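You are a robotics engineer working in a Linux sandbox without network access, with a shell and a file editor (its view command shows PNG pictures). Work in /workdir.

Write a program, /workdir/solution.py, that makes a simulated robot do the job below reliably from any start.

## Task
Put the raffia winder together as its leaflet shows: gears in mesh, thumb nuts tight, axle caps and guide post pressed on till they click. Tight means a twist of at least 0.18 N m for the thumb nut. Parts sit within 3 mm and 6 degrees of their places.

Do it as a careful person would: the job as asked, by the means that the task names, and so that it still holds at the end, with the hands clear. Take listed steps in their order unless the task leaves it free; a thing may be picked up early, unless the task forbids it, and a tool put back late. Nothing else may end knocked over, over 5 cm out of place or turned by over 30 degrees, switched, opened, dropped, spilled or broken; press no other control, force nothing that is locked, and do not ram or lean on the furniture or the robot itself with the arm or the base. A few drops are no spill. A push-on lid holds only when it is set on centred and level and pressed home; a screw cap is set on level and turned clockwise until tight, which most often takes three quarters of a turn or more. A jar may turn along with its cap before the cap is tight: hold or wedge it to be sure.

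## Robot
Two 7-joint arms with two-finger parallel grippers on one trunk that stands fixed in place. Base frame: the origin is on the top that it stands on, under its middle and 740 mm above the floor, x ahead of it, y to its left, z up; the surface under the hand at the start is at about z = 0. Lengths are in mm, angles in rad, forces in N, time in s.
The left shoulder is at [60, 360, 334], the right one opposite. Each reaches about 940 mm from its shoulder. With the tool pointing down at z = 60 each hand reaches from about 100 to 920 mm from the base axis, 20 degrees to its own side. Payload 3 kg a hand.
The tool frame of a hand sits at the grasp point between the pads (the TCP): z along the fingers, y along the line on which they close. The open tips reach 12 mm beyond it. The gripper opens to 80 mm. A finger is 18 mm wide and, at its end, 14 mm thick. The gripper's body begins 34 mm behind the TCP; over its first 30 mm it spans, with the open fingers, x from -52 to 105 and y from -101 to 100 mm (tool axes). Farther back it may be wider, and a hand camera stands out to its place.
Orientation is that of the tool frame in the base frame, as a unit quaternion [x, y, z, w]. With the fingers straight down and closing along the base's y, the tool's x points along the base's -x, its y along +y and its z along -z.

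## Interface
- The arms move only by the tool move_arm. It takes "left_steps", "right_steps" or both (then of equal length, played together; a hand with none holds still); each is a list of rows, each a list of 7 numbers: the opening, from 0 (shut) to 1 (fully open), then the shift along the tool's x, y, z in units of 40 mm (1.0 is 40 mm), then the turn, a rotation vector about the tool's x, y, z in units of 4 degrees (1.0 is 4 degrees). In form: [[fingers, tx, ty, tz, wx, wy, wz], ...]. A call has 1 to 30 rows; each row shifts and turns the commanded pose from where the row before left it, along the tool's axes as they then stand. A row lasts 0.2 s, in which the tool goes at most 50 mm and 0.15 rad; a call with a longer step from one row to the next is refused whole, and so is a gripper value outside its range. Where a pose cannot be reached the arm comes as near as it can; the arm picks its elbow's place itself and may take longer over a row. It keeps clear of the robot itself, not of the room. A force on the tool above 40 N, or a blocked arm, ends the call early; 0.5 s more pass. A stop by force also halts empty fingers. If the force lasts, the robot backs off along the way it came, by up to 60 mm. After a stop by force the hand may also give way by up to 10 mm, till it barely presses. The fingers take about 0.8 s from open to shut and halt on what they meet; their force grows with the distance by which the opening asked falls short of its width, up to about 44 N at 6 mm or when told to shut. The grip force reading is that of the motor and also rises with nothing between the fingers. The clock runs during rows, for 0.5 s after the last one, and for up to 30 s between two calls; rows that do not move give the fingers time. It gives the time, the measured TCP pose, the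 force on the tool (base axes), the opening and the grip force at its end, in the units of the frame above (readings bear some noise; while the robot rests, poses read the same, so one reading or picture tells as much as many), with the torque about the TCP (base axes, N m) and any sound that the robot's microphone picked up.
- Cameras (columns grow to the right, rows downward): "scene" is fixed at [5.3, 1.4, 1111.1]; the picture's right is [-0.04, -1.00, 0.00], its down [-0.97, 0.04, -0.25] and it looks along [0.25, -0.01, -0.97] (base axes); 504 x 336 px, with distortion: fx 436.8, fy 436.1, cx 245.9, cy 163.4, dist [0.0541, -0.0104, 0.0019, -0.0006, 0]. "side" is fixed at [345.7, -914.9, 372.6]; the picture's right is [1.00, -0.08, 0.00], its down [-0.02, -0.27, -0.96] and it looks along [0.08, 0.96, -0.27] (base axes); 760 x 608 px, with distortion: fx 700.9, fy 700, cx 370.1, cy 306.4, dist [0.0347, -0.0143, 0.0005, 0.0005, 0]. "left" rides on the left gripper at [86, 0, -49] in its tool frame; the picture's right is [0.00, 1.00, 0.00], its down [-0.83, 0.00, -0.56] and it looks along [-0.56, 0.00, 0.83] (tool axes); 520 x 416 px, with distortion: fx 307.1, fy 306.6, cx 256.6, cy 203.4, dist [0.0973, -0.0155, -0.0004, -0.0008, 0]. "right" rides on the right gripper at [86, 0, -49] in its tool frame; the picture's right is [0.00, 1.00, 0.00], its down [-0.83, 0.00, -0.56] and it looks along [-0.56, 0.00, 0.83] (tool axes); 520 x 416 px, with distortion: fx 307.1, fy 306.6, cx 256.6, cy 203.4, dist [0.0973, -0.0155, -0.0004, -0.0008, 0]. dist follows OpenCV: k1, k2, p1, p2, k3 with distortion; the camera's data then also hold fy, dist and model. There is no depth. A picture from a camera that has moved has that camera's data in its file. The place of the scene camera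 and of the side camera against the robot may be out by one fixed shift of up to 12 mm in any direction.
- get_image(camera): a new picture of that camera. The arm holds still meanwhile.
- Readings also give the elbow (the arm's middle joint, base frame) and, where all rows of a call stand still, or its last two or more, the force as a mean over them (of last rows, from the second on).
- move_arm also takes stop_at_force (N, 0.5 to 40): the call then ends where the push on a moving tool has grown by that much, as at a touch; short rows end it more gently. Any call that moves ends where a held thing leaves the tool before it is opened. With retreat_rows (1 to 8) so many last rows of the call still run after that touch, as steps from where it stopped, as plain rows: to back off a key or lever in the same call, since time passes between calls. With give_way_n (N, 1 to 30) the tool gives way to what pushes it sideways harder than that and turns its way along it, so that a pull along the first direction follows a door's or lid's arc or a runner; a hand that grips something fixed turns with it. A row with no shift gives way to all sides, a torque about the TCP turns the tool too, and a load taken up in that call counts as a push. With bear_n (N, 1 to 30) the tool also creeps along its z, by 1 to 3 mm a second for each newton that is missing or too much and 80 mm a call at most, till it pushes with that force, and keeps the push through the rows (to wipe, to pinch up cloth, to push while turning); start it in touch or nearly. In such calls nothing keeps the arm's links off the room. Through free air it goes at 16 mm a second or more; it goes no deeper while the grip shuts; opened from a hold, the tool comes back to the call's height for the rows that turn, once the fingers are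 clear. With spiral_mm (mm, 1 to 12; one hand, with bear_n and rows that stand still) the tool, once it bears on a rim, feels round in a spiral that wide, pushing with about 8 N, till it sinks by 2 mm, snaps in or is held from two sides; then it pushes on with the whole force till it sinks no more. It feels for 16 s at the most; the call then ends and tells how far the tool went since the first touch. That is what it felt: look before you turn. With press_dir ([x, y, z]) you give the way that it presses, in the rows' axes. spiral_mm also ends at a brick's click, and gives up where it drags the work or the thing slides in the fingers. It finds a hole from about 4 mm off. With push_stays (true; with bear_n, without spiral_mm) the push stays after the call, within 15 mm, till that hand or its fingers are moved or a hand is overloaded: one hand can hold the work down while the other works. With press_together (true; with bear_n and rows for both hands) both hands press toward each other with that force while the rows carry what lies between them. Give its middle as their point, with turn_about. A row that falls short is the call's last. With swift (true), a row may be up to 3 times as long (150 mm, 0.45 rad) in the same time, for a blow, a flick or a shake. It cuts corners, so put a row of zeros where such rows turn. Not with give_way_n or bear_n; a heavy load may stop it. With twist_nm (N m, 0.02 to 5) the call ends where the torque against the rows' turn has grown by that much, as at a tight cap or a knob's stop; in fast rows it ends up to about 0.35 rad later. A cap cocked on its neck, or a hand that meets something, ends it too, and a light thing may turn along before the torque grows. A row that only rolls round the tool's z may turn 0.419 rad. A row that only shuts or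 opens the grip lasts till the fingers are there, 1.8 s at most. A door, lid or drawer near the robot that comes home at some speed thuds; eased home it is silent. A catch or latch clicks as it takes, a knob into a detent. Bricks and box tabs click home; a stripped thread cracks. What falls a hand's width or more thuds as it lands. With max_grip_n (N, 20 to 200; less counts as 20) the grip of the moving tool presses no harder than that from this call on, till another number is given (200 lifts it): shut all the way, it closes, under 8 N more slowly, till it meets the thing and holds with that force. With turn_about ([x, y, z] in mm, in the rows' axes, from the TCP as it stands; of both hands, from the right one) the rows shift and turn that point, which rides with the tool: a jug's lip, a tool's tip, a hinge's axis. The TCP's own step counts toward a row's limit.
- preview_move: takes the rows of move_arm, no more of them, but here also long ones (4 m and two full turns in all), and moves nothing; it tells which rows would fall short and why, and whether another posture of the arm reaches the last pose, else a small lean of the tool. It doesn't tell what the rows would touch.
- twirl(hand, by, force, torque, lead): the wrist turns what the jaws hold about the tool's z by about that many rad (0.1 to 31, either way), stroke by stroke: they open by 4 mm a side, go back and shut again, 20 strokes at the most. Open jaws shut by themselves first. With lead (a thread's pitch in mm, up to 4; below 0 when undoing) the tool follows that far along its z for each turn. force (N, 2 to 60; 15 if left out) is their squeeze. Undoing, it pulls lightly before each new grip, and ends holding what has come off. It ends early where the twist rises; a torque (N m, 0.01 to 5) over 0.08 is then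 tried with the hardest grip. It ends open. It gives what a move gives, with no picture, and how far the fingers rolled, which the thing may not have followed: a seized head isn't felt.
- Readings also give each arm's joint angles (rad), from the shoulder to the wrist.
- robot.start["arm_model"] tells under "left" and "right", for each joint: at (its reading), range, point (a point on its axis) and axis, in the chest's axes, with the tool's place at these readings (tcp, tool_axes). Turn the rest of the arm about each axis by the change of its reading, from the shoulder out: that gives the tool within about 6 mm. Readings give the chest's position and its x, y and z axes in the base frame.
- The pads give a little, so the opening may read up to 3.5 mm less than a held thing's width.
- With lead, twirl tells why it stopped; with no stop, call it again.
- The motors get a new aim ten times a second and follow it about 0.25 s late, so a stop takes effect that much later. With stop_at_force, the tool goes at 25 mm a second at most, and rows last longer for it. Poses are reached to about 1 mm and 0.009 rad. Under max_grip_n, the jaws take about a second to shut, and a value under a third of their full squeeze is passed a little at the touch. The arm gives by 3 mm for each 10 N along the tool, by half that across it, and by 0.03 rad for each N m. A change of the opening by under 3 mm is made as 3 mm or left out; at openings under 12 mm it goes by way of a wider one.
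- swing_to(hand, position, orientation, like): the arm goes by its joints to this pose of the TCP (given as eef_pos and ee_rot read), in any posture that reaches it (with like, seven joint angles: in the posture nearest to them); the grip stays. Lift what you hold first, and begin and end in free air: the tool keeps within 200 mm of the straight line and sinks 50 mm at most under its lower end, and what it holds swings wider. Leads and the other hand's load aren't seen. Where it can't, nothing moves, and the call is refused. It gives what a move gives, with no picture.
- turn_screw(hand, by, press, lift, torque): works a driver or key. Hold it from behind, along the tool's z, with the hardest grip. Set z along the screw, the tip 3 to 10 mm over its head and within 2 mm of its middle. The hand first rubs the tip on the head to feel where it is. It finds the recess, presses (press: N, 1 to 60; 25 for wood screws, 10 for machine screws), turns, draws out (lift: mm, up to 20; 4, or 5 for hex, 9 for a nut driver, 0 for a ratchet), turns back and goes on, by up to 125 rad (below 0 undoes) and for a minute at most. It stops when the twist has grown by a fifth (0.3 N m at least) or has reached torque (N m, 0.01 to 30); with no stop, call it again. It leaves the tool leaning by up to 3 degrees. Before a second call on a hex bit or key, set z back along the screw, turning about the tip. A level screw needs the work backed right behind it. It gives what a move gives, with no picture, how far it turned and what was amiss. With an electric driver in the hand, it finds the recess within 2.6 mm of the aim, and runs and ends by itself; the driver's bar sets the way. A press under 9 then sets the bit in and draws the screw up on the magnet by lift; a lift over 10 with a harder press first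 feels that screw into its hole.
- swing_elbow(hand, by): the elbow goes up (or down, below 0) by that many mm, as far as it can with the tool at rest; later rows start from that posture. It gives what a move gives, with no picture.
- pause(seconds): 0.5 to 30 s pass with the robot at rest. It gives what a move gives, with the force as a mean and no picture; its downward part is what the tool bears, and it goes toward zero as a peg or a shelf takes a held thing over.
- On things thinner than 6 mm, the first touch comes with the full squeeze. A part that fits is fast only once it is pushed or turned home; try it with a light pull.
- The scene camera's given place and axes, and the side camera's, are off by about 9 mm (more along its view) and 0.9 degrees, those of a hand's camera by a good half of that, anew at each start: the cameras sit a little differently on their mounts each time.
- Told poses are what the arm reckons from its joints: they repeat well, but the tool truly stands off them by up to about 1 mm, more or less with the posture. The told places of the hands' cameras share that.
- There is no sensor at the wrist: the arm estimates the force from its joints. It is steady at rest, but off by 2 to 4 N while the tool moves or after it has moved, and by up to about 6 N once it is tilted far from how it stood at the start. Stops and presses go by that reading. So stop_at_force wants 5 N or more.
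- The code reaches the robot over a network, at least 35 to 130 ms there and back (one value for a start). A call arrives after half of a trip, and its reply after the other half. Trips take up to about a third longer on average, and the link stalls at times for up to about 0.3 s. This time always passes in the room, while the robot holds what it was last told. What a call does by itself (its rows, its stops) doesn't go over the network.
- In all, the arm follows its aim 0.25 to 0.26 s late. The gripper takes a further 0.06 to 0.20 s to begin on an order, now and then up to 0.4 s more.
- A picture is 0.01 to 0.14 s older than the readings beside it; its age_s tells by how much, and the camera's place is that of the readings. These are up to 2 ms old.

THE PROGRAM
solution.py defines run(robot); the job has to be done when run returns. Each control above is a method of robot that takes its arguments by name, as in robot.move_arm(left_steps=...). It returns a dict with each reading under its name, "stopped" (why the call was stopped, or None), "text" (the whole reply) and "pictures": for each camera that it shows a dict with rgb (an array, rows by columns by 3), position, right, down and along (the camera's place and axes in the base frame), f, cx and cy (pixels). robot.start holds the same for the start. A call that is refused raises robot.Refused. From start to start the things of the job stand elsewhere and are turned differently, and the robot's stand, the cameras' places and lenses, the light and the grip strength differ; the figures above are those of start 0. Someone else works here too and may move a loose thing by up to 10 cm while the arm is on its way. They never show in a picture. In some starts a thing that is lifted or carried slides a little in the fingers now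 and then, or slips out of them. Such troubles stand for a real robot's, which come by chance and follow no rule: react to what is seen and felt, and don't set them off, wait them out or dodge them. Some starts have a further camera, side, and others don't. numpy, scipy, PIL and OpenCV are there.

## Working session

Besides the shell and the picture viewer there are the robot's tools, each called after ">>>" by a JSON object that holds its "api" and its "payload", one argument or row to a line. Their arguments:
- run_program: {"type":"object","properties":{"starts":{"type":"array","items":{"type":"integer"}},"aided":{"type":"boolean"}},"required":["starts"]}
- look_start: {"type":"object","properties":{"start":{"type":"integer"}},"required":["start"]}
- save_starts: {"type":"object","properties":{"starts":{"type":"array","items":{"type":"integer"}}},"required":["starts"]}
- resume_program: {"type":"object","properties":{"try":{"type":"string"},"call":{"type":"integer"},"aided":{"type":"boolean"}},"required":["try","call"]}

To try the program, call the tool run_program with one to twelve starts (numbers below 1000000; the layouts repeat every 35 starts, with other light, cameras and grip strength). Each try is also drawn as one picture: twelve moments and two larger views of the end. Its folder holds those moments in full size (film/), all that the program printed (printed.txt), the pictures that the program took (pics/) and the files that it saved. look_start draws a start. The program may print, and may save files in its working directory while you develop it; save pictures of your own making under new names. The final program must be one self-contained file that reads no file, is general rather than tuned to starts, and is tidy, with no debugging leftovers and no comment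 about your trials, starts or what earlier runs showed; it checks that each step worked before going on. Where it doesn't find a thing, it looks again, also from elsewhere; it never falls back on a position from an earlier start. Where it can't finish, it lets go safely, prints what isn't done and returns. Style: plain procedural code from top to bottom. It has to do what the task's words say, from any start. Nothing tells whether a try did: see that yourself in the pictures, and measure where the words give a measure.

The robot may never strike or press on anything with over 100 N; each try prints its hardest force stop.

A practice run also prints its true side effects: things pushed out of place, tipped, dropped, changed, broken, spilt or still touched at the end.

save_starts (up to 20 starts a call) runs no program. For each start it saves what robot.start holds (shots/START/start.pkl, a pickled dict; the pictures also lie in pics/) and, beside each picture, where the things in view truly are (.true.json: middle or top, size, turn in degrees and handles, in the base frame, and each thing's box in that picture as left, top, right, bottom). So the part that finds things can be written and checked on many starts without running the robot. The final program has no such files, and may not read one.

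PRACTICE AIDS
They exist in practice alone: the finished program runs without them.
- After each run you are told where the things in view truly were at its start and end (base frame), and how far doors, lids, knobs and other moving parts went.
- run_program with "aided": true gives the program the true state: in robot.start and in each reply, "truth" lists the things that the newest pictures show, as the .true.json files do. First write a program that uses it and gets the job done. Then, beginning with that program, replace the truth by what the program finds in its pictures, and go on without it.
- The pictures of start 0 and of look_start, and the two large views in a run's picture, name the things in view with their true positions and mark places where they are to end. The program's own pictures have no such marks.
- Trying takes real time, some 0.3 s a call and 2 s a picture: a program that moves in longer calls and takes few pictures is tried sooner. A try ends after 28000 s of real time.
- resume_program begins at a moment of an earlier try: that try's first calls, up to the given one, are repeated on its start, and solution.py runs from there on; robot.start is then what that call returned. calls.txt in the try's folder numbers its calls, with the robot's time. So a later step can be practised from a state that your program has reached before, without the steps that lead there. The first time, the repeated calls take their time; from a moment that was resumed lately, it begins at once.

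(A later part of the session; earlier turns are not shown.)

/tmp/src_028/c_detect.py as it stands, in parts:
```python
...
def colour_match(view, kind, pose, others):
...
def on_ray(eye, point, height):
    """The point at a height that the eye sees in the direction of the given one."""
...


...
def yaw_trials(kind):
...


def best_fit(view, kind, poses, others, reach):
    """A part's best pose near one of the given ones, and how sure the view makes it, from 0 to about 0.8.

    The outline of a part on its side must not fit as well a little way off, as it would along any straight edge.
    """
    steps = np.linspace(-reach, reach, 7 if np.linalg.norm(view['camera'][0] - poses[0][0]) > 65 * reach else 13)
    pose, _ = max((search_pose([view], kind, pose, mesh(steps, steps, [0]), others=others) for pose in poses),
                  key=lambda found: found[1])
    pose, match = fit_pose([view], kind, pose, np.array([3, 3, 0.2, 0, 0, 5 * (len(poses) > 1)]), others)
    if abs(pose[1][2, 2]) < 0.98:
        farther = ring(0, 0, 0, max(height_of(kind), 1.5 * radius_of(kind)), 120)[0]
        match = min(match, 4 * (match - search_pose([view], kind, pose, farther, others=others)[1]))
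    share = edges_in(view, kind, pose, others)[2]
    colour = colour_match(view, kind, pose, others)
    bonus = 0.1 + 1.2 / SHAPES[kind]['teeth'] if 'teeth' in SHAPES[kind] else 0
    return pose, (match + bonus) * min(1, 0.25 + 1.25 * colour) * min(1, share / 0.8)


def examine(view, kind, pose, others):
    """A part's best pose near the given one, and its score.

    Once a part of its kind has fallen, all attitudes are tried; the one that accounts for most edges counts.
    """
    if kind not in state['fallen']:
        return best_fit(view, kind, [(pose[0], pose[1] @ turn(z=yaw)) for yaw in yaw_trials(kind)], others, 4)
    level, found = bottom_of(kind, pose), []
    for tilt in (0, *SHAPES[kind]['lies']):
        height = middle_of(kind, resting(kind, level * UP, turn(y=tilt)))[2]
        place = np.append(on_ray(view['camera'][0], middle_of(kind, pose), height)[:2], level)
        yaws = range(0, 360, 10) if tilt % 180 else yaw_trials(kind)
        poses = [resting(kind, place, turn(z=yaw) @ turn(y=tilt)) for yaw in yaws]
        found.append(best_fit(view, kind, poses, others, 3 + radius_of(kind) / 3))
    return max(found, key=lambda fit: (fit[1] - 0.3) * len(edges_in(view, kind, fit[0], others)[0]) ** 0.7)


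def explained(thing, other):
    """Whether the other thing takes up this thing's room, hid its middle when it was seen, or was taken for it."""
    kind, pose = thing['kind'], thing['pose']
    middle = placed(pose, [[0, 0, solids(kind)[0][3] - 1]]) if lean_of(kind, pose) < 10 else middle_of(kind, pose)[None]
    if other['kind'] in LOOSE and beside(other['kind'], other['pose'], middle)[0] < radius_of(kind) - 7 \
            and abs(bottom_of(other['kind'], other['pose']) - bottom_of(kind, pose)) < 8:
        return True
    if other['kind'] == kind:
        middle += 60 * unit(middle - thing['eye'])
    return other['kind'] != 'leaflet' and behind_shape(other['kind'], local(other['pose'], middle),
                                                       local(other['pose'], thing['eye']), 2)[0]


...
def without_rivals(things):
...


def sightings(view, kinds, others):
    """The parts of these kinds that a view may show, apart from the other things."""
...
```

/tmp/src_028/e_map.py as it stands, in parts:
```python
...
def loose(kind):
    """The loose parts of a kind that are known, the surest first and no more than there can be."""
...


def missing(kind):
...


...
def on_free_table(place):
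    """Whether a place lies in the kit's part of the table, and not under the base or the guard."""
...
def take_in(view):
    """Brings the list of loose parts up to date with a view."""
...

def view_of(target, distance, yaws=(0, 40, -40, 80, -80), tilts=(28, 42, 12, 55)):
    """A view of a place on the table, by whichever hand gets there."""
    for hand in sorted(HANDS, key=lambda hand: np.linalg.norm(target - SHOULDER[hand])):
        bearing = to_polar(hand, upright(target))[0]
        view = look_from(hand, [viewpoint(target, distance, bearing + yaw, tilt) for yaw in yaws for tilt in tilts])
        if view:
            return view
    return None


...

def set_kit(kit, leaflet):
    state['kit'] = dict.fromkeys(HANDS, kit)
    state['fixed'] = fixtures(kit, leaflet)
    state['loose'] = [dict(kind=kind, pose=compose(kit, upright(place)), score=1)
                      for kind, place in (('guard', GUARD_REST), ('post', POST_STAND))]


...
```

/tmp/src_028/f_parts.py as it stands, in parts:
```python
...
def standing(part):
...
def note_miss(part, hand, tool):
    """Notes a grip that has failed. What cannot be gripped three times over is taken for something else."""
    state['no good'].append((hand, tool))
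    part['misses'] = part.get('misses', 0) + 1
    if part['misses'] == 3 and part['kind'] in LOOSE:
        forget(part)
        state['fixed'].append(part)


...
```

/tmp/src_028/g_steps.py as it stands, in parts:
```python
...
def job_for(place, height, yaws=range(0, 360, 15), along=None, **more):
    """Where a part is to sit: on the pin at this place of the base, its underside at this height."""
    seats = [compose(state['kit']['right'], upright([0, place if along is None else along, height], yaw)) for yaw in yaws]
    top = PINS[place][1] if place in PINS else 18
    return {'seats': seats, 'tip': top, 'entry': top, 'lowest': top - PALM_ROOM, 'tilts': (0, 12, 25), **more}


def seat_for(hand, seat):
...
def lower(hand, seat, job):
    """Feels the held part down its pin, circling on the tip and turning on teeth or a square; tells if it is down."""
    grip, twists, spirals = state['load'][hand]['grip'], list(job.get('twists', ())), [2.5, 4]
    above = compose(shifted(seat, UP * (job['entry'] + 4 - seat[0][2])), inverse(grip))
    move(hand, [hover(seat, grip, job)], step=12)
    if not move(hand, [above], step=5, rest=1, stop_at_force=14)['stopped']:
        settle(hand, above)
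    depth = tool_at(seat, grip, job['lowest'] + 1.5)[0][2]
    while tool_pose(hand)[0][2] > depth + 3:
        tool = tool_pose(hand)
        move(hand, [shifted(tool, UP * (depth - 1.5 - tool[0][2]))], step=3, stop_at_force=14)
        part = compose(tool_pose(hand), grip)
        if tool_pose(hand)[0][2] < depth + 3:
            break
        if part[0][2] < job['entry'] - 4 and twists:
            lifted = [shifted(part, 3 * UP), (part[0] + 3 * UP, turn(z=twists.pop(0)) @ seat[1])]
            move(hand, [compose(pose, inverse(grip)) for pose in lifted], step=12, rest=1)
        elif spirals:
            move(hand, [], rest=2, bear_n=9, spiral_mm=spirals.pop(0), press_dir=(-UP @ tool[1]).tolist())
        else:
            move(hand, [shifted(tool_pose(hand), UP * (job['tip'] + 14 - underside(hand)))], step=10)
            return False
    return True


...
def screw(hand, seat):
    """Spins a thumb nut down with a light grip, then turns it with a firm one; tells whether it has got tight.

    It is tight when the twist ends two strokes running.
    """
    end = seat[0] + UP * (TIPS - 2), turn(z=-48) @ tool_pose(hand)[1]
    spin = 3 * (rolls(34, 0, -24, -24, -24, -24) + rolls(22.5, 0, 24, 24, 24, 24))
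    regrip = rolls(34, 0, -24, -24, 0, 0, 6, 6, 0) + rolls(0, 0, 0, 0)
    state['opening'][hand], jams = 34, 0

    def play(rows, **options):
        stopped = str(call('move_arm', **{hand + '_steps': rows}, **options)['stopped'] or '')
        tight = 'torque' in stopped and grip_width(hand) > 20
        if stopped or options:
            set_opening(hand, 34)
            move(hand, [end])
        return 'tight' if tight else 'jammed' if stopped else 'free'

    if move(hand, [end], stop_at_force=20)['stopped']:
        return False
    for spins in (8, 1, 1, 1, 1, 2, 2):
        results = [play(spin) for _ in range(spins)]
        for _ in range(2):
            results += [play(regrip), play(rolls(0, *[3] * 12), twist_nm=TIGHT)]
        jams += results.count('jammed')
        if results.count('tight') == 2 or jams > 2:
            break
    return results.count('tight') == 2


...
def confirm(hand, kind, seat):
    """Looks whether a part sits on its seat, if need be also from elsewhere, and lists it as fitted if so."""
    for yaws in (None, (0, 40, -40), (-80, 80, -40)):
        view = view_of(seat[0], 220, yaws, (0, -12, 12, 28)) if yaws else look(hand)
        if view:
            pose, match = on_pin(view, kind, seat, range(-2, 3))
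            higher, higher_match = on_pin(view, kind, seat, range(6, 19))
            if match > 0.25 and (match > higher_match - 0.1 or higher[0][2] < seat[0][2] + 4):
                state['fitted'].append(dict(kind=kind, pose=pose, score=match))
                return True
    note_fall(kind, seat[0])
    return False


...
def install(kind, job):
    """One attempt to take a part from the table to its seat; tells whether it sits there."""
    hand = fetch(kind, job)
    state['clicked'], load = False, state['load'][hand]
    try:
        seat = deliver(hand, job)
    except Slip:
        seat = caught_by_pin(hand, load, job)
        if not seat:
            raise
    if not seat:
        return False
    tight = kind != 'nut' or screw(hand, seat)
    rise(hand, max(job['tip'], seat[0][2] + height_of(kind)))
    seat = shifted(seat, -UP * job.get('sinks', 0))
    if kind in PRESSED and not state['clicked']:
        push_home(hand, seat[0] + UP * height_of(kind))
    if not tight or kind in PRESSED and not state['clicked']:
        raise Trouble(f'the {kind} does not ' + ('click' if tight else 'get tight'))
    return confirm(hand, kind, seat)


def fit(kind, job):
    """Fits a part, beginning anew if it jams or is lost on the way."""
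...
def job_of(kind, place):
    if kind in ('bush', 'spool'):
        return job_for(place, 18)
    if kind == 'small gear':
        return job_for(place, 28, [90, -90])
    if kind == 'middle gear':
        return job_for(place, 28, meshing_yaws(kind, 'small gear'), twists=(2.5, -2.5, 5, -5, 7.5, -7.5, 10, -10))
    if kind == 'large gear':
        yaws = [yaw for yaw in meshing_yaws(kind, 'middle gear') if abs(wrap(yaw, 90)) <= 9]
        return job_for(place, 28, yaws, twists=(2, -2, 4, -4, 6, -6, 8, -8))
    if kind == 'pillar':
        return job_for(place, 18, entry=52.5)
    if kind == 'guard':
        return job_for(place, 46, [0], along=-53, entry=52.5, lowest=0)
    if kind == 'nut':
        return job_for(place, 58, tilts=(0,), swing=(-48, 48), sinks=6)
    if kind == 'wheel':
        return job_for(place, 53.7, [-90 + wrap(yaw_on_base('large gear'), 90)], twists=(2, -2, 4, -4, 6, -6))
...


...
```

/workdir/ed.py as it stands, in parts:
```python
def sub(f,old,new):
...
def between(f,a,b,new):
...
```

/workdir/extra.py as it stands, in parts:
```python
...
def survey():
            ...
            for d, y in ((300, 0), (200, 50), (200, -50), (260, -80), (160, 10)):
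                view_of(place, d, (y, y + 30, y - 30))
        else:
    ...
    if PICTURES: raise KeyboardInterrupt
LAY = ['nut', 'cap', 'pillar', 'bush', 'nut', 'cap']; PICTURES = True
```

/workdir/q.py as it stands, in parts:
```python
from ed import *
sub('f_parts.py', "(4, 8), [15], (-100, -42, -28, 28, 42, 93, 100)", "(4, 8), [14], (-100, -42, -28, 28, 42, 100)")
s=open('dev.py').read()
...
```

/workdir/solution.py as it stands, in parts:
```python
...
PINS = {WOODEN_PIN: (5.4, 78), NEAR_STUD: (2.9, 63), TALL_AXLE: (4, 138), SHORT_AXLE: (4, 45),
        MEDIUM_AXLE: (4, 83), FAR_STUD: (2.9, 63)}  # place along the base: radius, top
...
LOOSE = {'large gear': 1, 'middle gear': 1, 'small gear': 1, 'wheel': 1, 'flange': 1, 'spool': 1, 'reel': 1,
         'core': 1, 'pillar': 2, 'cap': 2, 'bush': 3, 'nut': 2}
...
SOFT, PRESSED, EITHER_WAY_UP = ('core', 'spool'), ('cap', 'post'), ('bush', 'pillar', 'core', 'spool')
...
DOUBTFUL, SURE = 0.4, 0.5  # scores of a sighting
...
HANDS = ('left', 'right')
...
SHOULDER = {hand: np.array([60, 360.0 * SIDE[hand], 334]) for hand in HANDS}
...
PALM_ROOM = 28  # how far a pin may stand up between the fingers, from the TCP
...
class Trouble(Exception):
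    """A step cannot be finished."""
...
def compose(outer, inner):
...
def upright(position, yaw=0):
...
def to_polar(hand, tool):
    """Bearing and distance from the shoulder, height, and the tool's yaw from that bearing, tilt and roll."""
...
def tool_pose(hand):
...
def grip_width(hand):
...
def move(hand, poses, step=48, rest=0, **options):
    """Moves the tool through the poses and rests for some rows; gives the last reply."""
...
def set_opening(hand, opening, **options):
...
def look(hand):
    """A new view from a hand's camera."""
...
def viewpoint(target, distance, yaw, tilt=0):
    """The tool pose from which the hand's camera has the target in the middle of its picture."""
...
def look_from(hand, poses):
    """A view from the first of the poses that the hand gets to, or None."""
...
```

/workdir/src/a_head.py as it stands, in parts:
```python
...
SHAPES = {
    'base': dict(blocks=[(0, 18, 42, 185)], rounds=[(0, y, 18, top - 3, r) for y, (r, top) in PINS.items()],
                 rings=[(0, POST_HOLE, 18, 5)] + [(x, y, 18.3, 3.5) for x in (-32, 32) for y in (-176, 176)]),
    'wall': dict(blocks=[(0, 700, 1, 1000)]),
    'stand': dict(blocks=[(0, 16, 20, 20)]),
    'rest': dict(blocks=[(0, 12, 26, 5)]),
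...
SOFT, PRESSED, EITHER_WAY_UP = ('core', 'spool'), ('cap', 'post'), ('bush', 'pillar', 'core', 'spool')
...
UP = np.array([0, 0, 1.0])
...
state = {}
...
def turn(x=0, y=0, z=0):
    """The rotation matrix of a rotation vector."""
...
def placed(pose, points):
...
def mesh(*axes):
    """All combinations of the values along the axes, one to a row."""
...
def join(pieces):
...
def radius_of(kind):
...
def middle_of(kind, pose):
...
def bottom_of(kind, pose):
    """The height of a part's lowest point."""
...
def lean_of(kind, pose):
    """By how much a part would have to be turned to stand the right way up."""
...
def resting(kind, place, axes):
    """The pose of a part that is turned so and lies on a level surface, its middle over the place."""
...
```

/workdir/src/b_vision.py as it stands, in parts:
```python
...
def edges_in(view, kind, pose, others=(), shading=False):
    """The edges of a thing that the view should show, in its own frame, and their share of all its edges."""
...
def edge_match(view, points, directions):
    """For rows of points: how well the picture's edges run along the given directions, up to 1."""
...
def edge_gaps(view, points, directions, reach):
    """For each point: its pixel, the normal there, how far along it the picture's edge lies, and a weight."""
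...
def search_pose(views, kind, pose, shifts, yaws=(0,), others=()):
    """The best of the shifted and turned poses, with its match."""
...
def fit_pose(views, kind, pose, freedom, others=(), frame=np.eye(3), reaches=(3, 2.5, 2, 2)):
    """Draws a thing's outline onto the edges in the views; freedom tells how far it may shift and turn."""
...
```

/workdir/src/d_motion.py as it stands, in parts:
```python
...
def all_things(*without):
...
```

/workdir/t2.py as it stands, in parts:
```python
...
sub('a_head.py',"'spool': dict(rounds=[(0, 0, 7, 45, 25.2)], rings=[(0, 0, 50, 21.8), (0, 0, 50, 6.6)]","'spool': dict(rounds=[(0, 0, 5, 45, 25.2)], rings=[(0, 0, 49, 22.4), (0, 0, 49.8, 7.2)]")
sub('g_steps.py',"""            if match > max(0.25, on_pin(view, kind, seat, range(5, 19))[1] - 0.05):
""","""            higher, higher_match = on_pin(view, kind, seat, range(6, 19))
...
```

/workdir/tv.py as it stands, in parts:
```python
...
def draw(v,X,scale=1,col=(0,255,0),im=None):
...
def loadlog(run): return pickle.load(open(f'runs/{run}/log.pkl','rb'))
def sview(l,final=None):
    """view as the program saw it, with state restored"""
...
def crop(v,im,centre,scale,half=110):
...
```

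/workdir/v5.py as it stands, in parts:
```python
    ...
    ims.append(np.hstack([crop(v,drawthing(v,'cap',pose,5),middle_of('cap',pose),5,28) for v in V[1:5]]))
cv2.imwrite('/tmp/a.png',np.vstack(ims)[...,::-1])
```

```bash
cd /workdir && export OMP_NUM_THREADS=1 OPENBLAS_NUM_THREADS=1 && cat > /tmp/e.py <<'E'
from ed import *
between('c_detect.py','def best_fit','def explained','''def best_fit(view, kind, poses, others, reach):
    """A part's best pose near one of the given ones, and how sure the view makes it, from 0 to about 0.8.

    Where any attitude is possible, the edges have to be crisp as well, which those of shadows are not.
    """
    steps = np.linspace(-reach, reach, 7 if np.linalg.norm(view['camera'][0] - poses[0][0]) > 65 * reach else 13)
    pose, _ = max((search_pose([view], kind, pose, mesh(steps, steps, [0]), others=others) for pose in poses),
                  key=lambda found: found[1])
    pose, match = fit_pose([view], kind, pose, np.array([3, 3, 0.2, 0, 0, 5 * (len(poses) > 1)]), others)
    points, directions, share = edges_in(view, kind, pose, others)
    if kind in state['fallen'] and len(points):
        match = match / 2 + edge_gaps(view, placed(pose, points), directions @ pose[1].T, 2)[3].mean() / 8
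    colour = colour_match(view, kind, pose, others)
    bonus = 0.1 + 1.2 / SHAPES[kind]['teeth'] if 'teeth' in SHAPES[kind] else 0
    return pose, (match + bonus) * min(1, 0.25 + 1.25 * colour) * min(1, share / 0.8)


def examine(view, kind, pose, others):
    """A part's best pose near the given one, and its score.

    Once a part of its kind has fallen, all attitudes are tried; the one that accounts for most edges counts.
    """
    if kind not in state['fallen']:
        return best_fit(view, kind, [(pose[0], pose[1] @ turn(z=yaw)) for yaw in yaw_trials(kind)], others, 4)
    level, found = bottom_of(kind, pose), []
    for tilt in (0, *SHAPES[kind]['lies']):
        height = middle_of(kind, resting(kind, level * UP, turn(y=tilt)))[2]
        place = np.append(on_ray(view['camera'][0], middle_of(kind, pose), height)[:2], level)
        for yaws in np.arange(0, 360, 10).reshape(4, -1) if tilt % 180 else [yaw_trials(kind)]:
            poses = [resting(kind, place, turn(z=yaw) @ turn(y=tilt)) for yaw in yaws]
            found.append(best_fit(view, kind, poses, others, 3 + radius_of(kind) / 3))
    return max(found, key=lambda fit: (fit[1] - 0.3) * len(edges_in(view, kind, fit[0], others)[0]) ** 0.7)


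''')
E
cat ed.py; PYTHONPATH=. python /tmp/e.py
cat > ds4.py <<'E'
from tv import *
D=pickle.load(open('ds.pkl','rb')); out=[]
for s in map(int,sys.argv[1:]):
    LL={l['name']:l for l in loadlog(f'029_start{s}')}
    for d in [d for d in D if d['s']==s]:
        kind=d['kind']; v=sview(LL[d['name']]); state['fallen']={kind}; state['fixed']=[f for f in state['fixed'] if f['kind']!='core']
        others=all_things(*[p for p in state['loose'] if p['kind']==kind]); t0=time.time()
        F=without_rivals([t for t in sightings(v,[kind],others) if bottom_of(kind,t['pose'])>3 or on_free_table(middle_of(kind,t['pose']))])
        c=middle_of(kind,d['true']); o=[]; hit=False
        for f in F:
            m=middle_of(kind,f['pose']); e=np.linalg.norm(m-c); a=f['pose'][1][:,2]@d['true'][1][:,2]
            a=np.degrees(np.arccos(np.clip(abs(a) if kind in EITHER_WAY_UP else a,-1,1)))
            if e<15: hit=True; o.append(f"{'ok' if a<15 else 'WRONG'}({f['score']:.2f} e{e:.1f} a{a:.0f} l{lean_of(kind,f['pose']):.0f})")
            elif not any(np.linalg.norm((m-x)[:2])<22 for x in d['known']): o.append(f"FALSE({f['score']:.2f} {m.round()})")
        print(s,d['name'].split()[0],kind,'l%.0f'%lean_of(kind,d['true']),'d%.0f'%np.linalg.norm(d['eye']-c),'' if hit else 'MISS' if d['seen'] else 'hidden',*o,'%.0fs'%(time.time()-t0),flush=True)
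E
(timeout 550 python ds4.py 39 46 > /tmp/o1 &  timeout 550 python ds4.py 64 79 > /tmp/o2; wait); cat /tmp/o1 /tmp/o2
```

```text
def sub(f,old,new):
    s=open('/workdir/src/'+f).read(); assert old in s,(f,old); open('/workdir/src/'+f,'w').write(s.replace(old,new))
def between(f,a,b,new):
    s=open('/workdir/src/'+f).read(); i=s.index(a); j=s.index(b,i) if b else len(s); open('/workdir/src/'+f,'w').write(s[:i]+new+s[j:])
39 73 nut l90 d285  WRONG(0.56 e8.1 a176 l90) 10s
39 76 nut l90 d183  WRONG(0.60 e7.1 a178 l90) 10s
39 79 nut l90 d184  WRONG(0.52 e4.9 a180 l90) 11s
39 82 nut l90 d245  ok(0.64 e1.0 a1 l90) 12s
39 85 nut l90 d144  WRONG(0.58 e7.7 a179 l90) 12s
39 100 cap l90 d294  ok(0.62 e0.5 a1 l90) 4s
39 103 cap l90 d192  ok(0.58 e0.8 a0 l90) 2s
39 106 cap l90 d195  WRONG(0.56 e1.6 a90 l0) 2s
39 109 cap l90 d252  WRONG(0.54 e1.0 a90 l0) 4s
39 112 cap l90 d155  ok(0.59 e0.6 a0 l90) 2s
39 128 pillar l90 d289  ok(0.54 e0.8 a0 l90) 9s
39 131 pillar l90 d189  ok(0.80 e0.8 a0 l90) 7s
39 134 pillar l90 d188 MISS 6s
39 138 pillar l90 d250  ok(0.62 e1.2 a1 l90) 8s
39 141 pillar l90 d150  ok(0.74 e0.9 a0 l90) 4s
39 159 bush l90 d288  ok(0.69 e0.8 a1 l90) 2s
39 162 bush l90 d189  ok(0.66 e0.9 a2 l90) 1s
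39 165 bush l90 d188  ok(0.61 e1.0 a1 l90) 1s
39 169 bush l90 d248  ok(0.71 e1.1 a1 l90) 1s
39 172 bush l90 d148  ok(0.59 e0.7 a0 l90) 1s
39 191 nut l90 d284  WRONG(0.52 e5.3 a180 l90) 12s
39 194 nut l90 d184  WRONG(0.59 e3.2 a180 l90) 10s
39 197 nut l90 d185  WRONG(0.66 e3.9 a180 l90) 10s
39 200 nut l90 d245  WRONG(0.64 e4.7 a178 l90) FALSE(0.43 [ 517. -443.    7.]) 11s
39 203 nut l90 d144  WRONG(0.59 e3.6 a180 l90) 10s
46 75 nut l90 d285  ok(0.52 e2.7 a1 l90) 11s
46 78 nut l90 d185  ok(0.56 e2.6 a0 l90) 12s
46 81 nut l90 d184  ok(0.67 e2.6 a1 l90) 11s
46 84 nut l90 d246  WRONG(0.60 e4.8 a179 l90) 11s
46 87 nut l90 d144  ok(0.58 e2.6 a1 l90) 12s
46 103 cap l150 d290  ok(0.73 e1.1 a4 l150) FALSE(0.41 [ 184. -236.   19.]) 4s
46 106 cap l150 d191  ok(0.66 e1.4 a3 l150) 4s
46 109 cap l150 d190  ok(0.65 e1.1 a0 l150) 2s
46 112 cap l150 d251  ok(0.58 e1.1 a3 l150) 5s
46 115 cap l150 d151  ok(0.62 e1.3 a3 l150) 2s
46 130 pillar l90 d291  ok(0.50 e2.3 a11 l90) 7s
46 133 pillar l90 d191  ok(0.75 e1.7 a9 l90) 6s
46 136 pillar l90 d190 MISS 6s
46 139 pillar l90 d253 MISS FALSE(0.40 [  60. -447.   14.]) 8s
46 142 pillar l90 d150  ok(0.65 e2.4 a9 l90) 4s
46 169 bush l0 d299  ok(0.79 e1.5 a0 l0) 2s
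46 172 bush l0 d202  ok(0.77 e1.4 a0 l0) 1s
46 175 bush l0 d198 MISS 0s
46 181 bush l0 d262  ok(0.81 e1.3 a0 l0) 1s
46 188 bush l0 d163  ok(0.79 e1.4 a0 l0) 1s
46 208 nut l180 d294  WRONG(0.81 e1.3 a180 l0) 11s
46 211 nut l180 d192  ok(0.69 e1.3 a0 l180) 10s
46 214 nut l180 d196  ok(0.59 e1.2 a0 l180) 9s
46 217 nut l180 d255  ok(0.55 e1.2 a0 l180) 10s
46 220 nut l180 d153  ok(0.68 e1.4 a0 l180) 9s
46 235 cap l90 d296  WRONG(0.65 e1.7 a90 l0) 2s
46 238 cap l90 d196  WRONG(0.53 e1.5 a73 l150) 2s
46 241 cap l90 d198  WRONG(0.50 e2.0 a90 l0) 2s
46 244 cap l90 d256  WRONG(0.45 e2.6 a119 l150) 2s
46 247 cap l90 d164  ok(0.57 e0.4 a1 l90) 2s
64 74 nut l90 d284  WRONG(0.53 e3.5 a85 l90) 11s
64 77 nut l90 d183  ok(0.55 e1.0 a1 l90) 10s
64 80 nut l90 d183  ok(0.63 e0.8 a1 l90) 9s
64 83 nut l90 d245  ok(0.58 e1.1 a1 l90) 12s
64 86 nut l90 d143  ok(0.59 e0.7 a1 l90) 9s
64 105 cap l180 d288  ok(0.78 e1.0 a0 l180) 3s
64 108 cap l180 d189  ok(0.76 e1.1 a0 l180) 2s
64 111 cap l180 d188  ok(0.75 e1.1 a0 l180) 2s
64 115 cap l180 d252  ok(0.74 e1.4 a0 l180) 2s
64 119 cap l180 d149  ok(0.72 e1.1 a0 l180) 2s
64 136 pillar l90 d286  ok(0.72 e1.2 a2 l90) 10s
64 139 pillar l90 d185  ok(0.62 e0.6 a2 l90) 3s
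64 142 pillar l90 d186  ok(0.58 e1.8 a1 l90) 4s
64 145 pillar l90 d247  ok(0.65 e2.3 a0 l90) 4s
64 148 pillar l90 d146  ok(0.62 e4.3 a2 l90) 5s
64 165 bush l90 d287  ok(0.62 e3.0 a0 l90) 2s
64 168 bush l90 d188  ok(0.68 e2.8 a1 l90) 1s
64 171 bush l90 d187  ok(0.58 e0.8 a3 l90) 1s
64 175 bush l90 d250  ok(0.66 e3.8 a1 l90) 1s
64 178 bush l90 d148  ok(0.67 e2.9 a0 l90) 1s
64 221 cap l90 d287  ok(0.64 e0.6 a1 l90) 2s
64 224 cap l90 d187  ok(0.61 e1.0 a0 l90) 2s
64 227 cap l90 d186  ok(0.63 e0.7 a0 l90) 2s
64 230 cap l90 d248  ok(0.56 e0.9 a2 l90) 2s
64 233 cap l90 d147  ok(0.56 e0.8 a0 l90) 2s
79 74 nut l90 d278  ok(0.55 e1.0 a0 l90) 12s
79 77 nut l90 d179  ok(0.56 e1.2 a1 l90) 10s
79 80 nut l90 d179  ok(0.62 e0.9 a1 l90) 10s
79 84 nut l90 d239  ok(0.60 e1.0 a1 l90) 12s
79 87 nut l90 d138  ok(0.56 e2.0 a1 l90) 11s
79 103 cap l90 d281  ok(0.63 e0.8 a1 l90) 3s
79 106 cap l90 d183  ok(0.60 e1.2 a0 l90) 7s
79 109 cap l90 d181  ok(0.60 e0.9 a0 l90) 3s
79 112 cap l90 d243  ok(0.57 e1.2 a2 l90) 4s
79 115 cap l90 d142  ok(0.56 e1.0 a0 l90) 3s
79 133 pillar l90 d300  ok(0.62 e0.7 a3 l90) FALSE(0.44 [251. 179.  14.]) 7s
79 136 pillar l90 d200  ok(0.46 e0.8 a1 l90) 4s
79 139 pillar l90 d199  ok(0.51 e3.0 a4 l90) 5s
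79 142 pillar l90 d261 MISS FALSE(0.42 [255. 177.  14.]) 6s
79 145 pillar l90 d159  ok(0.56 e4.1 a3 l90) 4s
79 161 bush l90 d300  ok(0.65 e1.5 a1 l90) 1s
79 164 bush l90 d199  ok(0.71 e1.3 a1 l90) 1s
79 167 bush l90 d200  ok(0.67 e1.3 a0 l90) 1s
79 170 bush l90 d261  ok(0.73 e1.9 a1 l90) 1s
79 173 bush l90 d159  ok(0.72 e1.4 a1 l90) 1s
79 191 nut l90 d278  WRONG(0.50 e4.7 a180 l90) 12s
79 194 nut l90 d178  ok(0.48 e3.1 a0 l90) 12s
79 197 nut l90 d177  ok(0.61 e3.0 a0 l90) 12s
79 200 nut l90 d236  ok(0.55 e3.1 a1 l90) 11s
79 204 nut l90 d138  ok(0.48 e3.0 a0 l90) 9s
79 222 cap l90 d300  ok(0.62 e1.1 a1 l90) 3s
79 225 cap l90 d199  ok(0.62 e1.5 a1 l90) 2s
79 228 cap l90 d199  ok(0.62 e1.4 a2 l90) 2s
79 231 cap l90 d260  ok(0.57 e1.4 a1 l90) 2s
79 234 cap l90 d160  ok(0.63 e1.2 a0 l90) 2s
```

```bash
cd /workdir && export OMP_NUM_THREADS=1 OPENBLAS_NUM_THREADS=1 && cat > ds5.py <<'E'
from tv import *
D=pickle.load(open('ds.pkl','rb')); rows=[]
for s,ns in ((39,(73,76,79,82,85)),(39,(191,194,197,200,203)),(46,(235,238,241,244,247)),(39,(100,103,106,109,112))):
    LL={l['name']:l for l in loadlog(f'029_start{s}')}; r1=[];r2=[]
    for d in [d for d in D if d['s']==s and int(d['name'].split()[0]) in ns]:
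        v=sview(LL[d['name']]); c=middle_of(d['kind'],d['true']); dist=np.linalg.norm(d['eye']-c); sc=max(2,int(dist/45))
        a=crop(v,cv2.resize(v['rgb'],None,fx=sc,fy=sc,interpolation=cv2.INTER_CUBIC),c,sc,100/sc)
        b=crop(v,draw(v,placed(d['true'],edges_in(v,d['kind'],d['true'])[0]),sc),c,sc,100/sc)
        r1.append(cv2.resize(a,(200,200)));r2.append(cv2.resize(b,(140,140)))
    rows.append(np.hstack(r1+[cv2.resize(r2[1],(200,200)),cv2.resize(r2[4],(200,200))]))
cv2.imwrite('/tmp/a.png',np.vstack(rows)[...,::-1])
E
python ds5.py
```

```text
(no output)
```

View /tmp/a.png

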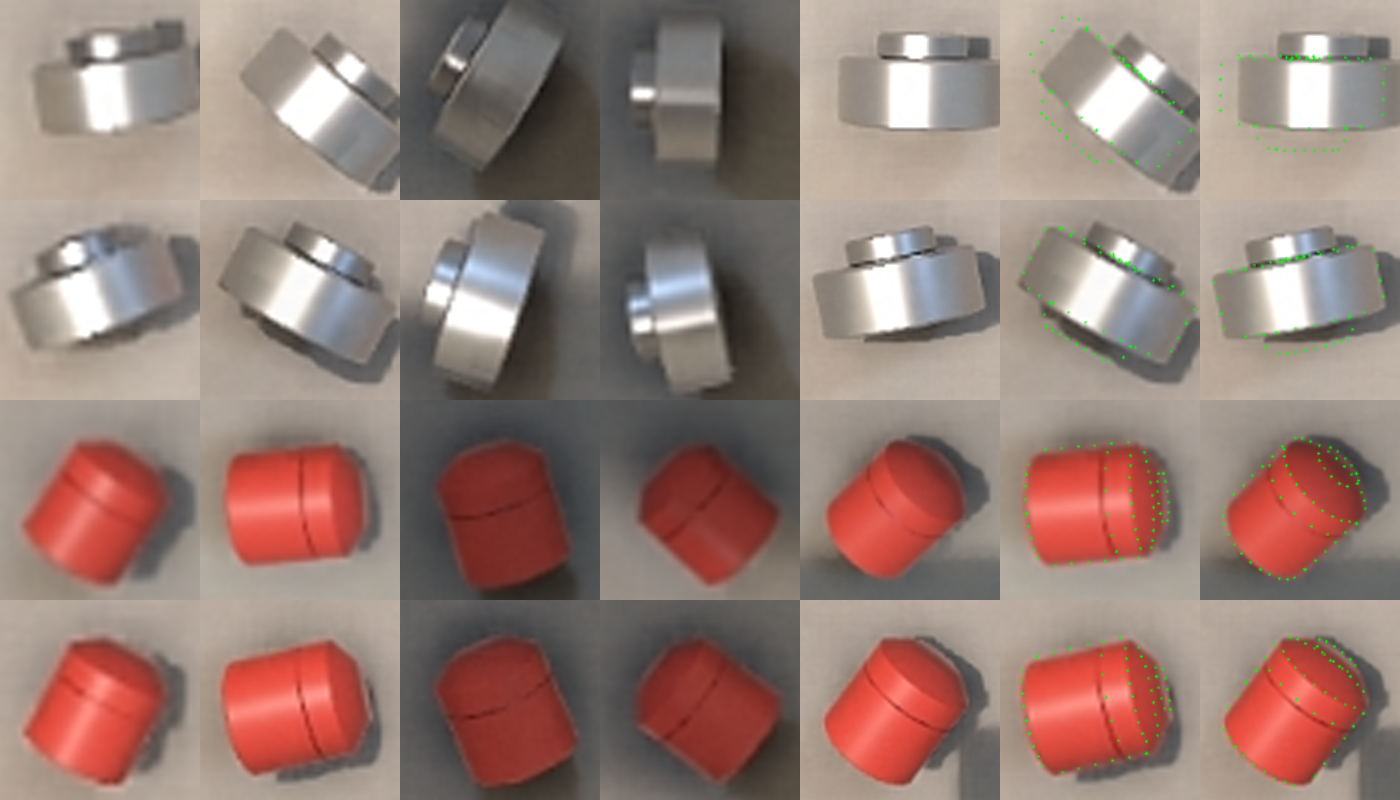

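```bash
cd /workdir && export OMP_NUM_THREADS=1 OPENBLAS_NUM_THREADS=1 && cat > ds6.py <<'E'
# all attitude fits at the true place, for lying parts (labels) and standing ones (as listed by the survey)
from tv import *
D=pickle.load(open('ds.pkl','rb')); out=[]
def fits(view,kind,pose,others):
    level, found = bottom_of(kind, pose), []
    for tilt in (0, *SHAPES[kind]['lies']):
        height = middle_of(kind, resting(kind, level * UP, turn(y=tilt)))[2]
        place = np.append(on_ray(view['camera'][0], middle_of(kind, pose), height)[:2], level)
        for yaws in np.arange(0, 360, 10).reshape(4, -1) if tilt % 180 else [yaw_trials(kind)]:
            poses = [resting(kind, place, turn(z=yaw) @ turn(y=tilt)) for yaw in yaws]
            p,sc=best_fit(view, kind, poses, others, 3 + radius_of(kind) / 3)
            P,Dd,share=edges_in(view,kind,p,others)
            if len(P)<8: continue
            w=edge_gaps(view,placed(p,P),Dd@p[1].T,2)[3]/4
            found.append(dict(pose=p,sc=sc,n=len(P),n2=len(edges_in(view,kind,p,others,True)[0]),crisp=w.mean(),tilt=tilt,m=edge_match(view,placed(p,P)[None],Dd@p[1].T)[0]))
    return found
for s in map(int,sys.argv[1:]):
    L=loadlog(f'029_start{s}'); LL={l['name']:l for l in L}
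    for d in [d for d in D if d['s']==s and d['seen']]:
        kind=d['kind']; v=sview(LL[d['name']]); state['fallen']={kind}; state['fixed']=[f for f in state['fixed'] if f['kind']!='core']
        others=all_things(*[p for p in state['loose'] if p['kind']==kind]); true=d['true']
        if s==39 and kind=='nut': true=resting(kind,placed(true,[0,0,8.8+2])*[1,1,0],true[1]@turn(y=180))
        out.append(dict(s=s,name=d['name'],kind=kind,true=true,eye=v['camera'][0],F=fits(v,kind,true,others)))
    for l in L[18:]:
        v=sview(l)
        for p in state['loose']:
            if p['kind'] in ('cap','nut','bush','pillar') and p['score']>.6 and standing(p) and np.linalg.norm(p['pose'][0]-v['camera'][0])<300:
                others=all_things(p)
                if edges_in(v,p['kind'],p['pose'],others)[2]>.9:
                    state['fallen']={p['kind']}
                    out.append(dict(s=s,name=l['name'],kind=p['kind'],true=p['pose'],eye=v['camera'][0],F=fits(v,p['kind'],p['pose'],others)))
pickle.dump(out,open(f'/tmp/fits_{sys.argv[1]}.pkl','wb'))
E
(timeout 550 python ds6.py 39 46 &  timeout 550 python ds6.py 64 79; wait)
cat > ds7.py <<'E'
from tv import *
import collections
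D=pickle.load(open('/tmp/fits_39.pkl','rb'))+pickle.load(open('/tmp/fits_64.pkl','rb'))
for nm,f in dict(cur=lambda a:(a['sc']-.3)*a['n']**.7, n2=lambda a:(a['sc']-.3)*a['n2']**.7, n2b=lambda a:(a['sc']-.3)*a['n2']**.5, n2c=lambda a:(a['sc']-.35)*a['n2']**.7,n2d=lambda a:(a['sc']-.4)*a['n2']**.7, sc=lambda a:a['sc'], cr=lambda a:(a['crisp']-.3)*a['n']**.7, cr2=lambda a:(a['crisp']-.3)*a['n2']**.7,cr3=lambda a:(a['crisp']-.3)*a['n2']**.5).items():
    C=collections.Counter();N=collections.Counter()
    for d in D:
        if not d['F']: continue
        k=d['kind']; b=max(d['F'],key=f); a=b['pose'][1][:,2]@d['true'][1][:,2]
        a=np.degrees(np.arccos(np.clip(abs(a) if k in EITHER_WAY_UP else a,-1,1))); key=k+str(int(round(lean_of(k,d['true'])/30)*30))
        N[key]+=1; C[key]+=int(a>20)
    print(nm,' '.join(f'{k}:{C[k]}/{N[k]}' for k in sorted(N)))
E
python ds7.py
```

```text
cur bush0:0/20 bush90:0/15 cap0:0/19 cap150:0/5 cap180:1/5 cap90:6/25 nut0:0/8 nut180:1/5 nut90:4/30 pillar0:0/12 pillar90:0/20
n2 bush0:0/20 bush90:0/15 cap0:1/19 cap150:0/5 cap180:1/5 cap90:3/25 nut0:0/8 nut180:1/5 nut90:4/30 pillar0:0/12 pillar90:0/20
n2b bush0:0/20 bush90:0/15 cap0:0/19 cap150:0/5 cap180:1/5 cap90:3/25 nut0:0/8 nut180:1/5 nut90:4/30 pillar0:0/12 pillar90:0/20
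n2c bush0:0/20 bush90:0/15 cap0:0/19 cap150:0/5 cap180:1/5 cap90:3/25 nut0:0/8 nut180:1/5 nut90:4/30 pillar0:0/12 pillar90:0/20
n2d bush0:0/20 bush90:0/15 cap0:0/19 cap150:0/5 cap180:1/5 cap90:3/25 nut0:0/8 nut180:1/5 nut90:4/30 pillar0:0/12 pillar90:0/20
sc bush0:0/20 bush90:0/15 cap0:0/19 cap150:1/5 cap180:4/5 cap90:7/25 nut0:0/8 nut180:4/5 nut90:3/30 pillar0:0/12 pillar90:0/20
cr bush0:0/20 bush90:0/15 cap0:0/19 cap150:1/5 cap180:1/5 cap90:4/25 nut0:0/8 nut180:1/5 nut90:3/30 pillar0:0/12 pillar90:0/20
cr2 bush0:0/20 bush90:0/15 cap0:2/19 cap150:1/5 cap180:1/5 cap90:3/25 nut0:0/8 nut180:1/5 nut90:3/30 pillar0:0/12 pillar90:0/20
cr3 bush0:0/20 bush90:0/15 cap0:0/19 cap150:1/5 cap180:3/5 cap90:4/25 nut0:0/8 nut180:1/5 nut90:3/30 pillar0:0/12 pillar90:0/20
```

```bash
cd /workdir && export OMP_NUM_THREADS=1 OPENBLAS_NUM_THREADS=1 && cat > ds8.py <<'E'
from tv import *
D=pickle.load(open('/tmp/fits_39.pkl','rb'))+pickle.load(open('/tmp/fits_64.pkl','rb'))
f=lambda a:(a['sc']-.3)*a['n2']**.6
for d in D:
    k=d['kind']
    def ang(b):
        a=b['pose'][1][:,2]@d['true'][1][:,2]
        return np.degrees(np.arccos(np.clip(abs(a) if k in EITHER_WAY_UP else a,-1,1)))
    b=max(d['F'],key=f)
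    if ang(b)>20:
        t=max([a for a in d['F'] if ang(a)<20],key=f,default=None)
        s=lambda a:f"t{a['tilt']} a{ang(a):.0f} sc{a['sc']:.2f} cr{a['crisp']:.2f} n{a['n']}/{a['n2']}" if a else None
        print(d['s'],d['name'].split()[0],k,'l%.0f'%lean_of(k,d['true']),'d%.0f'%np.linalg.norm(d['eye']-d['true'][0]),s(b),'|',s(t))
E
python ds8.py
```

```text
39 82 nut l90 d247 t90 a179 sc0.64 cr0.68 n85/112 | t90 a1 sc0.56 cr0.69 n70/97
39 106 cap l90 d198 t0 a90 sc0.56 cr0.45 n54/54 | t90 a1 sc0.42 cr0.42 n60/87
39 109 cap l90 d254 t90 a90 sc0.49 cr0.50 n63/90 | t90 a2 sc0.49 cr0.50 n54/81
46 84 nut l90 d246 t90 a180 sc0.59 cr0.57 n85/112 | t90 a0 sc0.61 cr0.67 n72/99
46 208 nut l180 d287 t0 a180 sc0.79 cr0.77 n66/66 | t180 a0 sc0.61 cr0.58 n116/116
46 241 cap l90 d200 t90 a91 sc0.46 cr0.47 n64/91 | t90 a0 sc0.40 cr0.38 n58/85
64 74 nut l90 d283 t90 a85 sc0.52 cr0.63 n85/112 | t90 a11 sc0.37 cr0.32 n71/98
64 119 cap l180 d140 t0 a180 sc0.77 cr0.71 n54/54 | t180 a0 sc0.69 cr0.55 n70/70
79 191 nut l90 d278 t90 a180 sc0.50 cr0.50 n71/98 | t90 a0 sc0.47 cr0.46 n58/85
```

```bash
cd /workdir && export OMP_NUM_THREADS=1 OPENBLAS_NUM_THREADS=1 && cat > /tmp/e.py <<'E'
from ed import *
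sub('c_detect.py',"len(edges_in(view, kind, fit[0], others)[0]) ** 0.7)","len(edges_in(view, kind, fit[0], others, True)[0]) ** 0.65)")
# search
between('e_map.py','def view_of','def set_kit','''def view_of(target, distance, side=0, tilts=(28, 42, 12, 55)):
    """A view of a place on the table, by whichever hand gets there, if possible turned to a side by that angle."""
    for hand in sorted(HANDS, key=lambda hand: np.linalg.norm(target - SHOULDER[hand])):
        bearing = to_polar(hand, upright(target))[0]
        yaws = sorted((0, -40, 40, -80, 80), key=lambda yaw: abs(yaw - side))
        view = look_from(hand, [viewpoint(target, distance, bearing + yaw, tilt) for yaw in yaws for tilt in tilts])
        if view:
            return view
    return None


def search_for(kinds):
    """Looks closely at doubtful parts, round where missing ones were last seen, and then all over the table."""
    def doubtful():
        return [part for kind in kinds for part in loose(kind) if part['score'] < SURE]

    last = [state['last seen'][kind] for kind in kinds if kind in state['last seen']]
    grid = placed(state['kit']['right'], mesh([-260, -30, 220], [-420, -210, 0, 210, 420], [0]))
    grid = sorted(grid, key=lambda place: np.linalg.norm(place - last[0]) if last else place[1])
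    looks = [(place, 240, side) for place in last for side in (0, -70, 70)]
    looks += [(place, distance, side) for distance, side in ((300, 0), (240, 70), (240, -70)) for place in grid]
    while True:
        part = next((part for part in doubtful() if part.get('looks', 0) < 2), None)
        if part:
            view = view_of(part['pose'][0], 190, 70 * part.get('looks', 0))
            part['looks'] = part.get('looks', 0) + 1
        elif looks and (doubtful() or any(missing(kind) for kind in kinds)):
            view = view_of(*looks.pop(0))
        else:
            return
        if view:
            take_in(view)


''')
sub('g_steps.py','''    for yaws in (None, (0, 40, -40), (-80, 80, -40)):
        view = view_of(seat[0], 220, yaws, (0, -12, 12, 28)) if yaws else look(hand)
''','''    for side in (None, 0, -80):
        view = look(hand) if side is None else view_of(seat[0], 220, side, (0, -12, 12, 28))
''')
# nut
sub('g_steps.py','''    while tool_pose(hand)[0][2] > depth + 3:''','''    while tool_pose(hand)[0][2] > depth + job['slack']:''')
sub('g_steps.py','''        if tool_pose(hand)[0][2] < depth + 3:''','''        if tool_pose(hand)[0][2] < depth + job['slack']:''')
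sub('g_steps.py','''    seats = [compose(state['kit']['right'], upright([0, place if along is None else along, height], yaw)) for yaw in yaws]
    top = PINS[place][1] if place in PINS else 18
    return {'seats': seats, 'tip': top, 'entry': top, 'lowest': top - PALM_ROOM, 'tilts': (0, 12, 25), **more}
''','''    top = PINS[place][1] if place in PINS else 18
    seats = [compose(state['kit']['right'], upright([0, along or place, height], yaw)) for yaw in yaws]
    return dict(seats=seats, tip=top, entry=top, lowest=top - PALM_ROOM, slack=3, tilts=(0, 12, 25)) | more
''')
sub('g_steps.py',"swing=(-48, 48), sinks=6)","swing=(-48, 48), slack=1.6, sinks=6)")
sub('g_steps.py','''        tight = 'torque' in stopped and grip_width(hand) > 20
        if stopped or options:
            set_opening(hand, 34)
            move(hand, [end])
        return 'tight' if tight else 'jammed' if stopped else 'free'
''','''        empty = grip_width(hand) < 15
        if stopped or options:
            set_opening(hand, 34)
            move(hand, [end])
        return 'empty' if empty else 'tight' if 'torque' in stopped else 'jammed' if stopped else 'free'
''')
sub('g_steps.py',"if results.count('tight') == 2 or jams > 2:","if results.count('tight') == 2 or 'empty' in results or jams > 2:")
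sub('g_steps.py','''    if not tight or kind in PRESSED and not state['clicked']:
        raise Trouble(f'the {kind} does not ' + ('click' if tight else 'get tight'))
    return confirm(hand, kind, seat)
''','''    if not confirm(hand, kind, seat):
        return False
    if not tight or kind in PRESSED and not state['clicked']:
        raise Trouble(f'the {kind} does not ' + ('click' if tight else 'get tight'))
    return True
''')
sub('f_parts.py','''    """Notes a grip that has failed. What cannot be gripped three times over is taken for something else."""''','''    """Notes a grip that has failed. A doubtful part that cannot be gripped is taken for something else."""''')
sub('f_parts.py',"if part['misses'] == 3 and part['kind'] in LOOSE:","if part['misses'] >= 3 and part['kind'] in LOOSE and part['score'] < SURE + 0.1:")
E
PYTHONPATH=. python /tmp/e.py && sed -i 's/view_of(place, d, (y, y + 30, y - 30))/view_of(place, d, y)/; s/PICTURES = True/PICTURES = False/' extra_lay.py && cp extra_lay.py extra.py && EXTRA=1 python mk.py && python -m pyflakes solution.py 2>&1 | head; sh pr.sh 028_start19 170 | grep -n -A14 "===== 10\|===== 9" | head -50
```

```text
python3.13: No module named pyflakes
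126:[314] ===== 9 nut t 601.4
127-[320] pick nut [368.6 -538.5 -0.1] r357 y15 t0 ro0 score 0.73 True w 24.5 err [-0.4 -0.5 -0.3] tilt 0
128-[323] grip 0.66 moved [-2. 0. 4.2] [0.1 -1.9 -0. ] err [1.2 1.2 -1. ] tilt 0
129-[323] over r344 y25 t-0 ro-0 seat [385. -243.5 58.3] shift [0.3 -0. 0.3]
130-[328] r [384.2 -243.7 80.1] F [0.2 0.7 1. ] Mz 0.01 w 24.5 | FORCE
131-[328] lowered True 60.9 off [-0.2 0.7]
132-[340] r [385. -243.3 68.8] F [0.5 1.2 0.2] Mz -0.08 w 5.3 | the torque grew by the amount asked; the commanded pose is now t
133-[349] r [385. -243.5 67.6] F [0.8 2.3 -0.4] Mz -0.24 w 5.3 | the torque grew by the amount asked; the commanded pose is now t
134-[353] r [385.1 -243.4 69.1] F [1.3 1.8 0.6] Mz -0.24 w 5.3 | the torque grew by the amount asked; the commanded pose is now t
135-[358] end t 752.2 cpu 105
```

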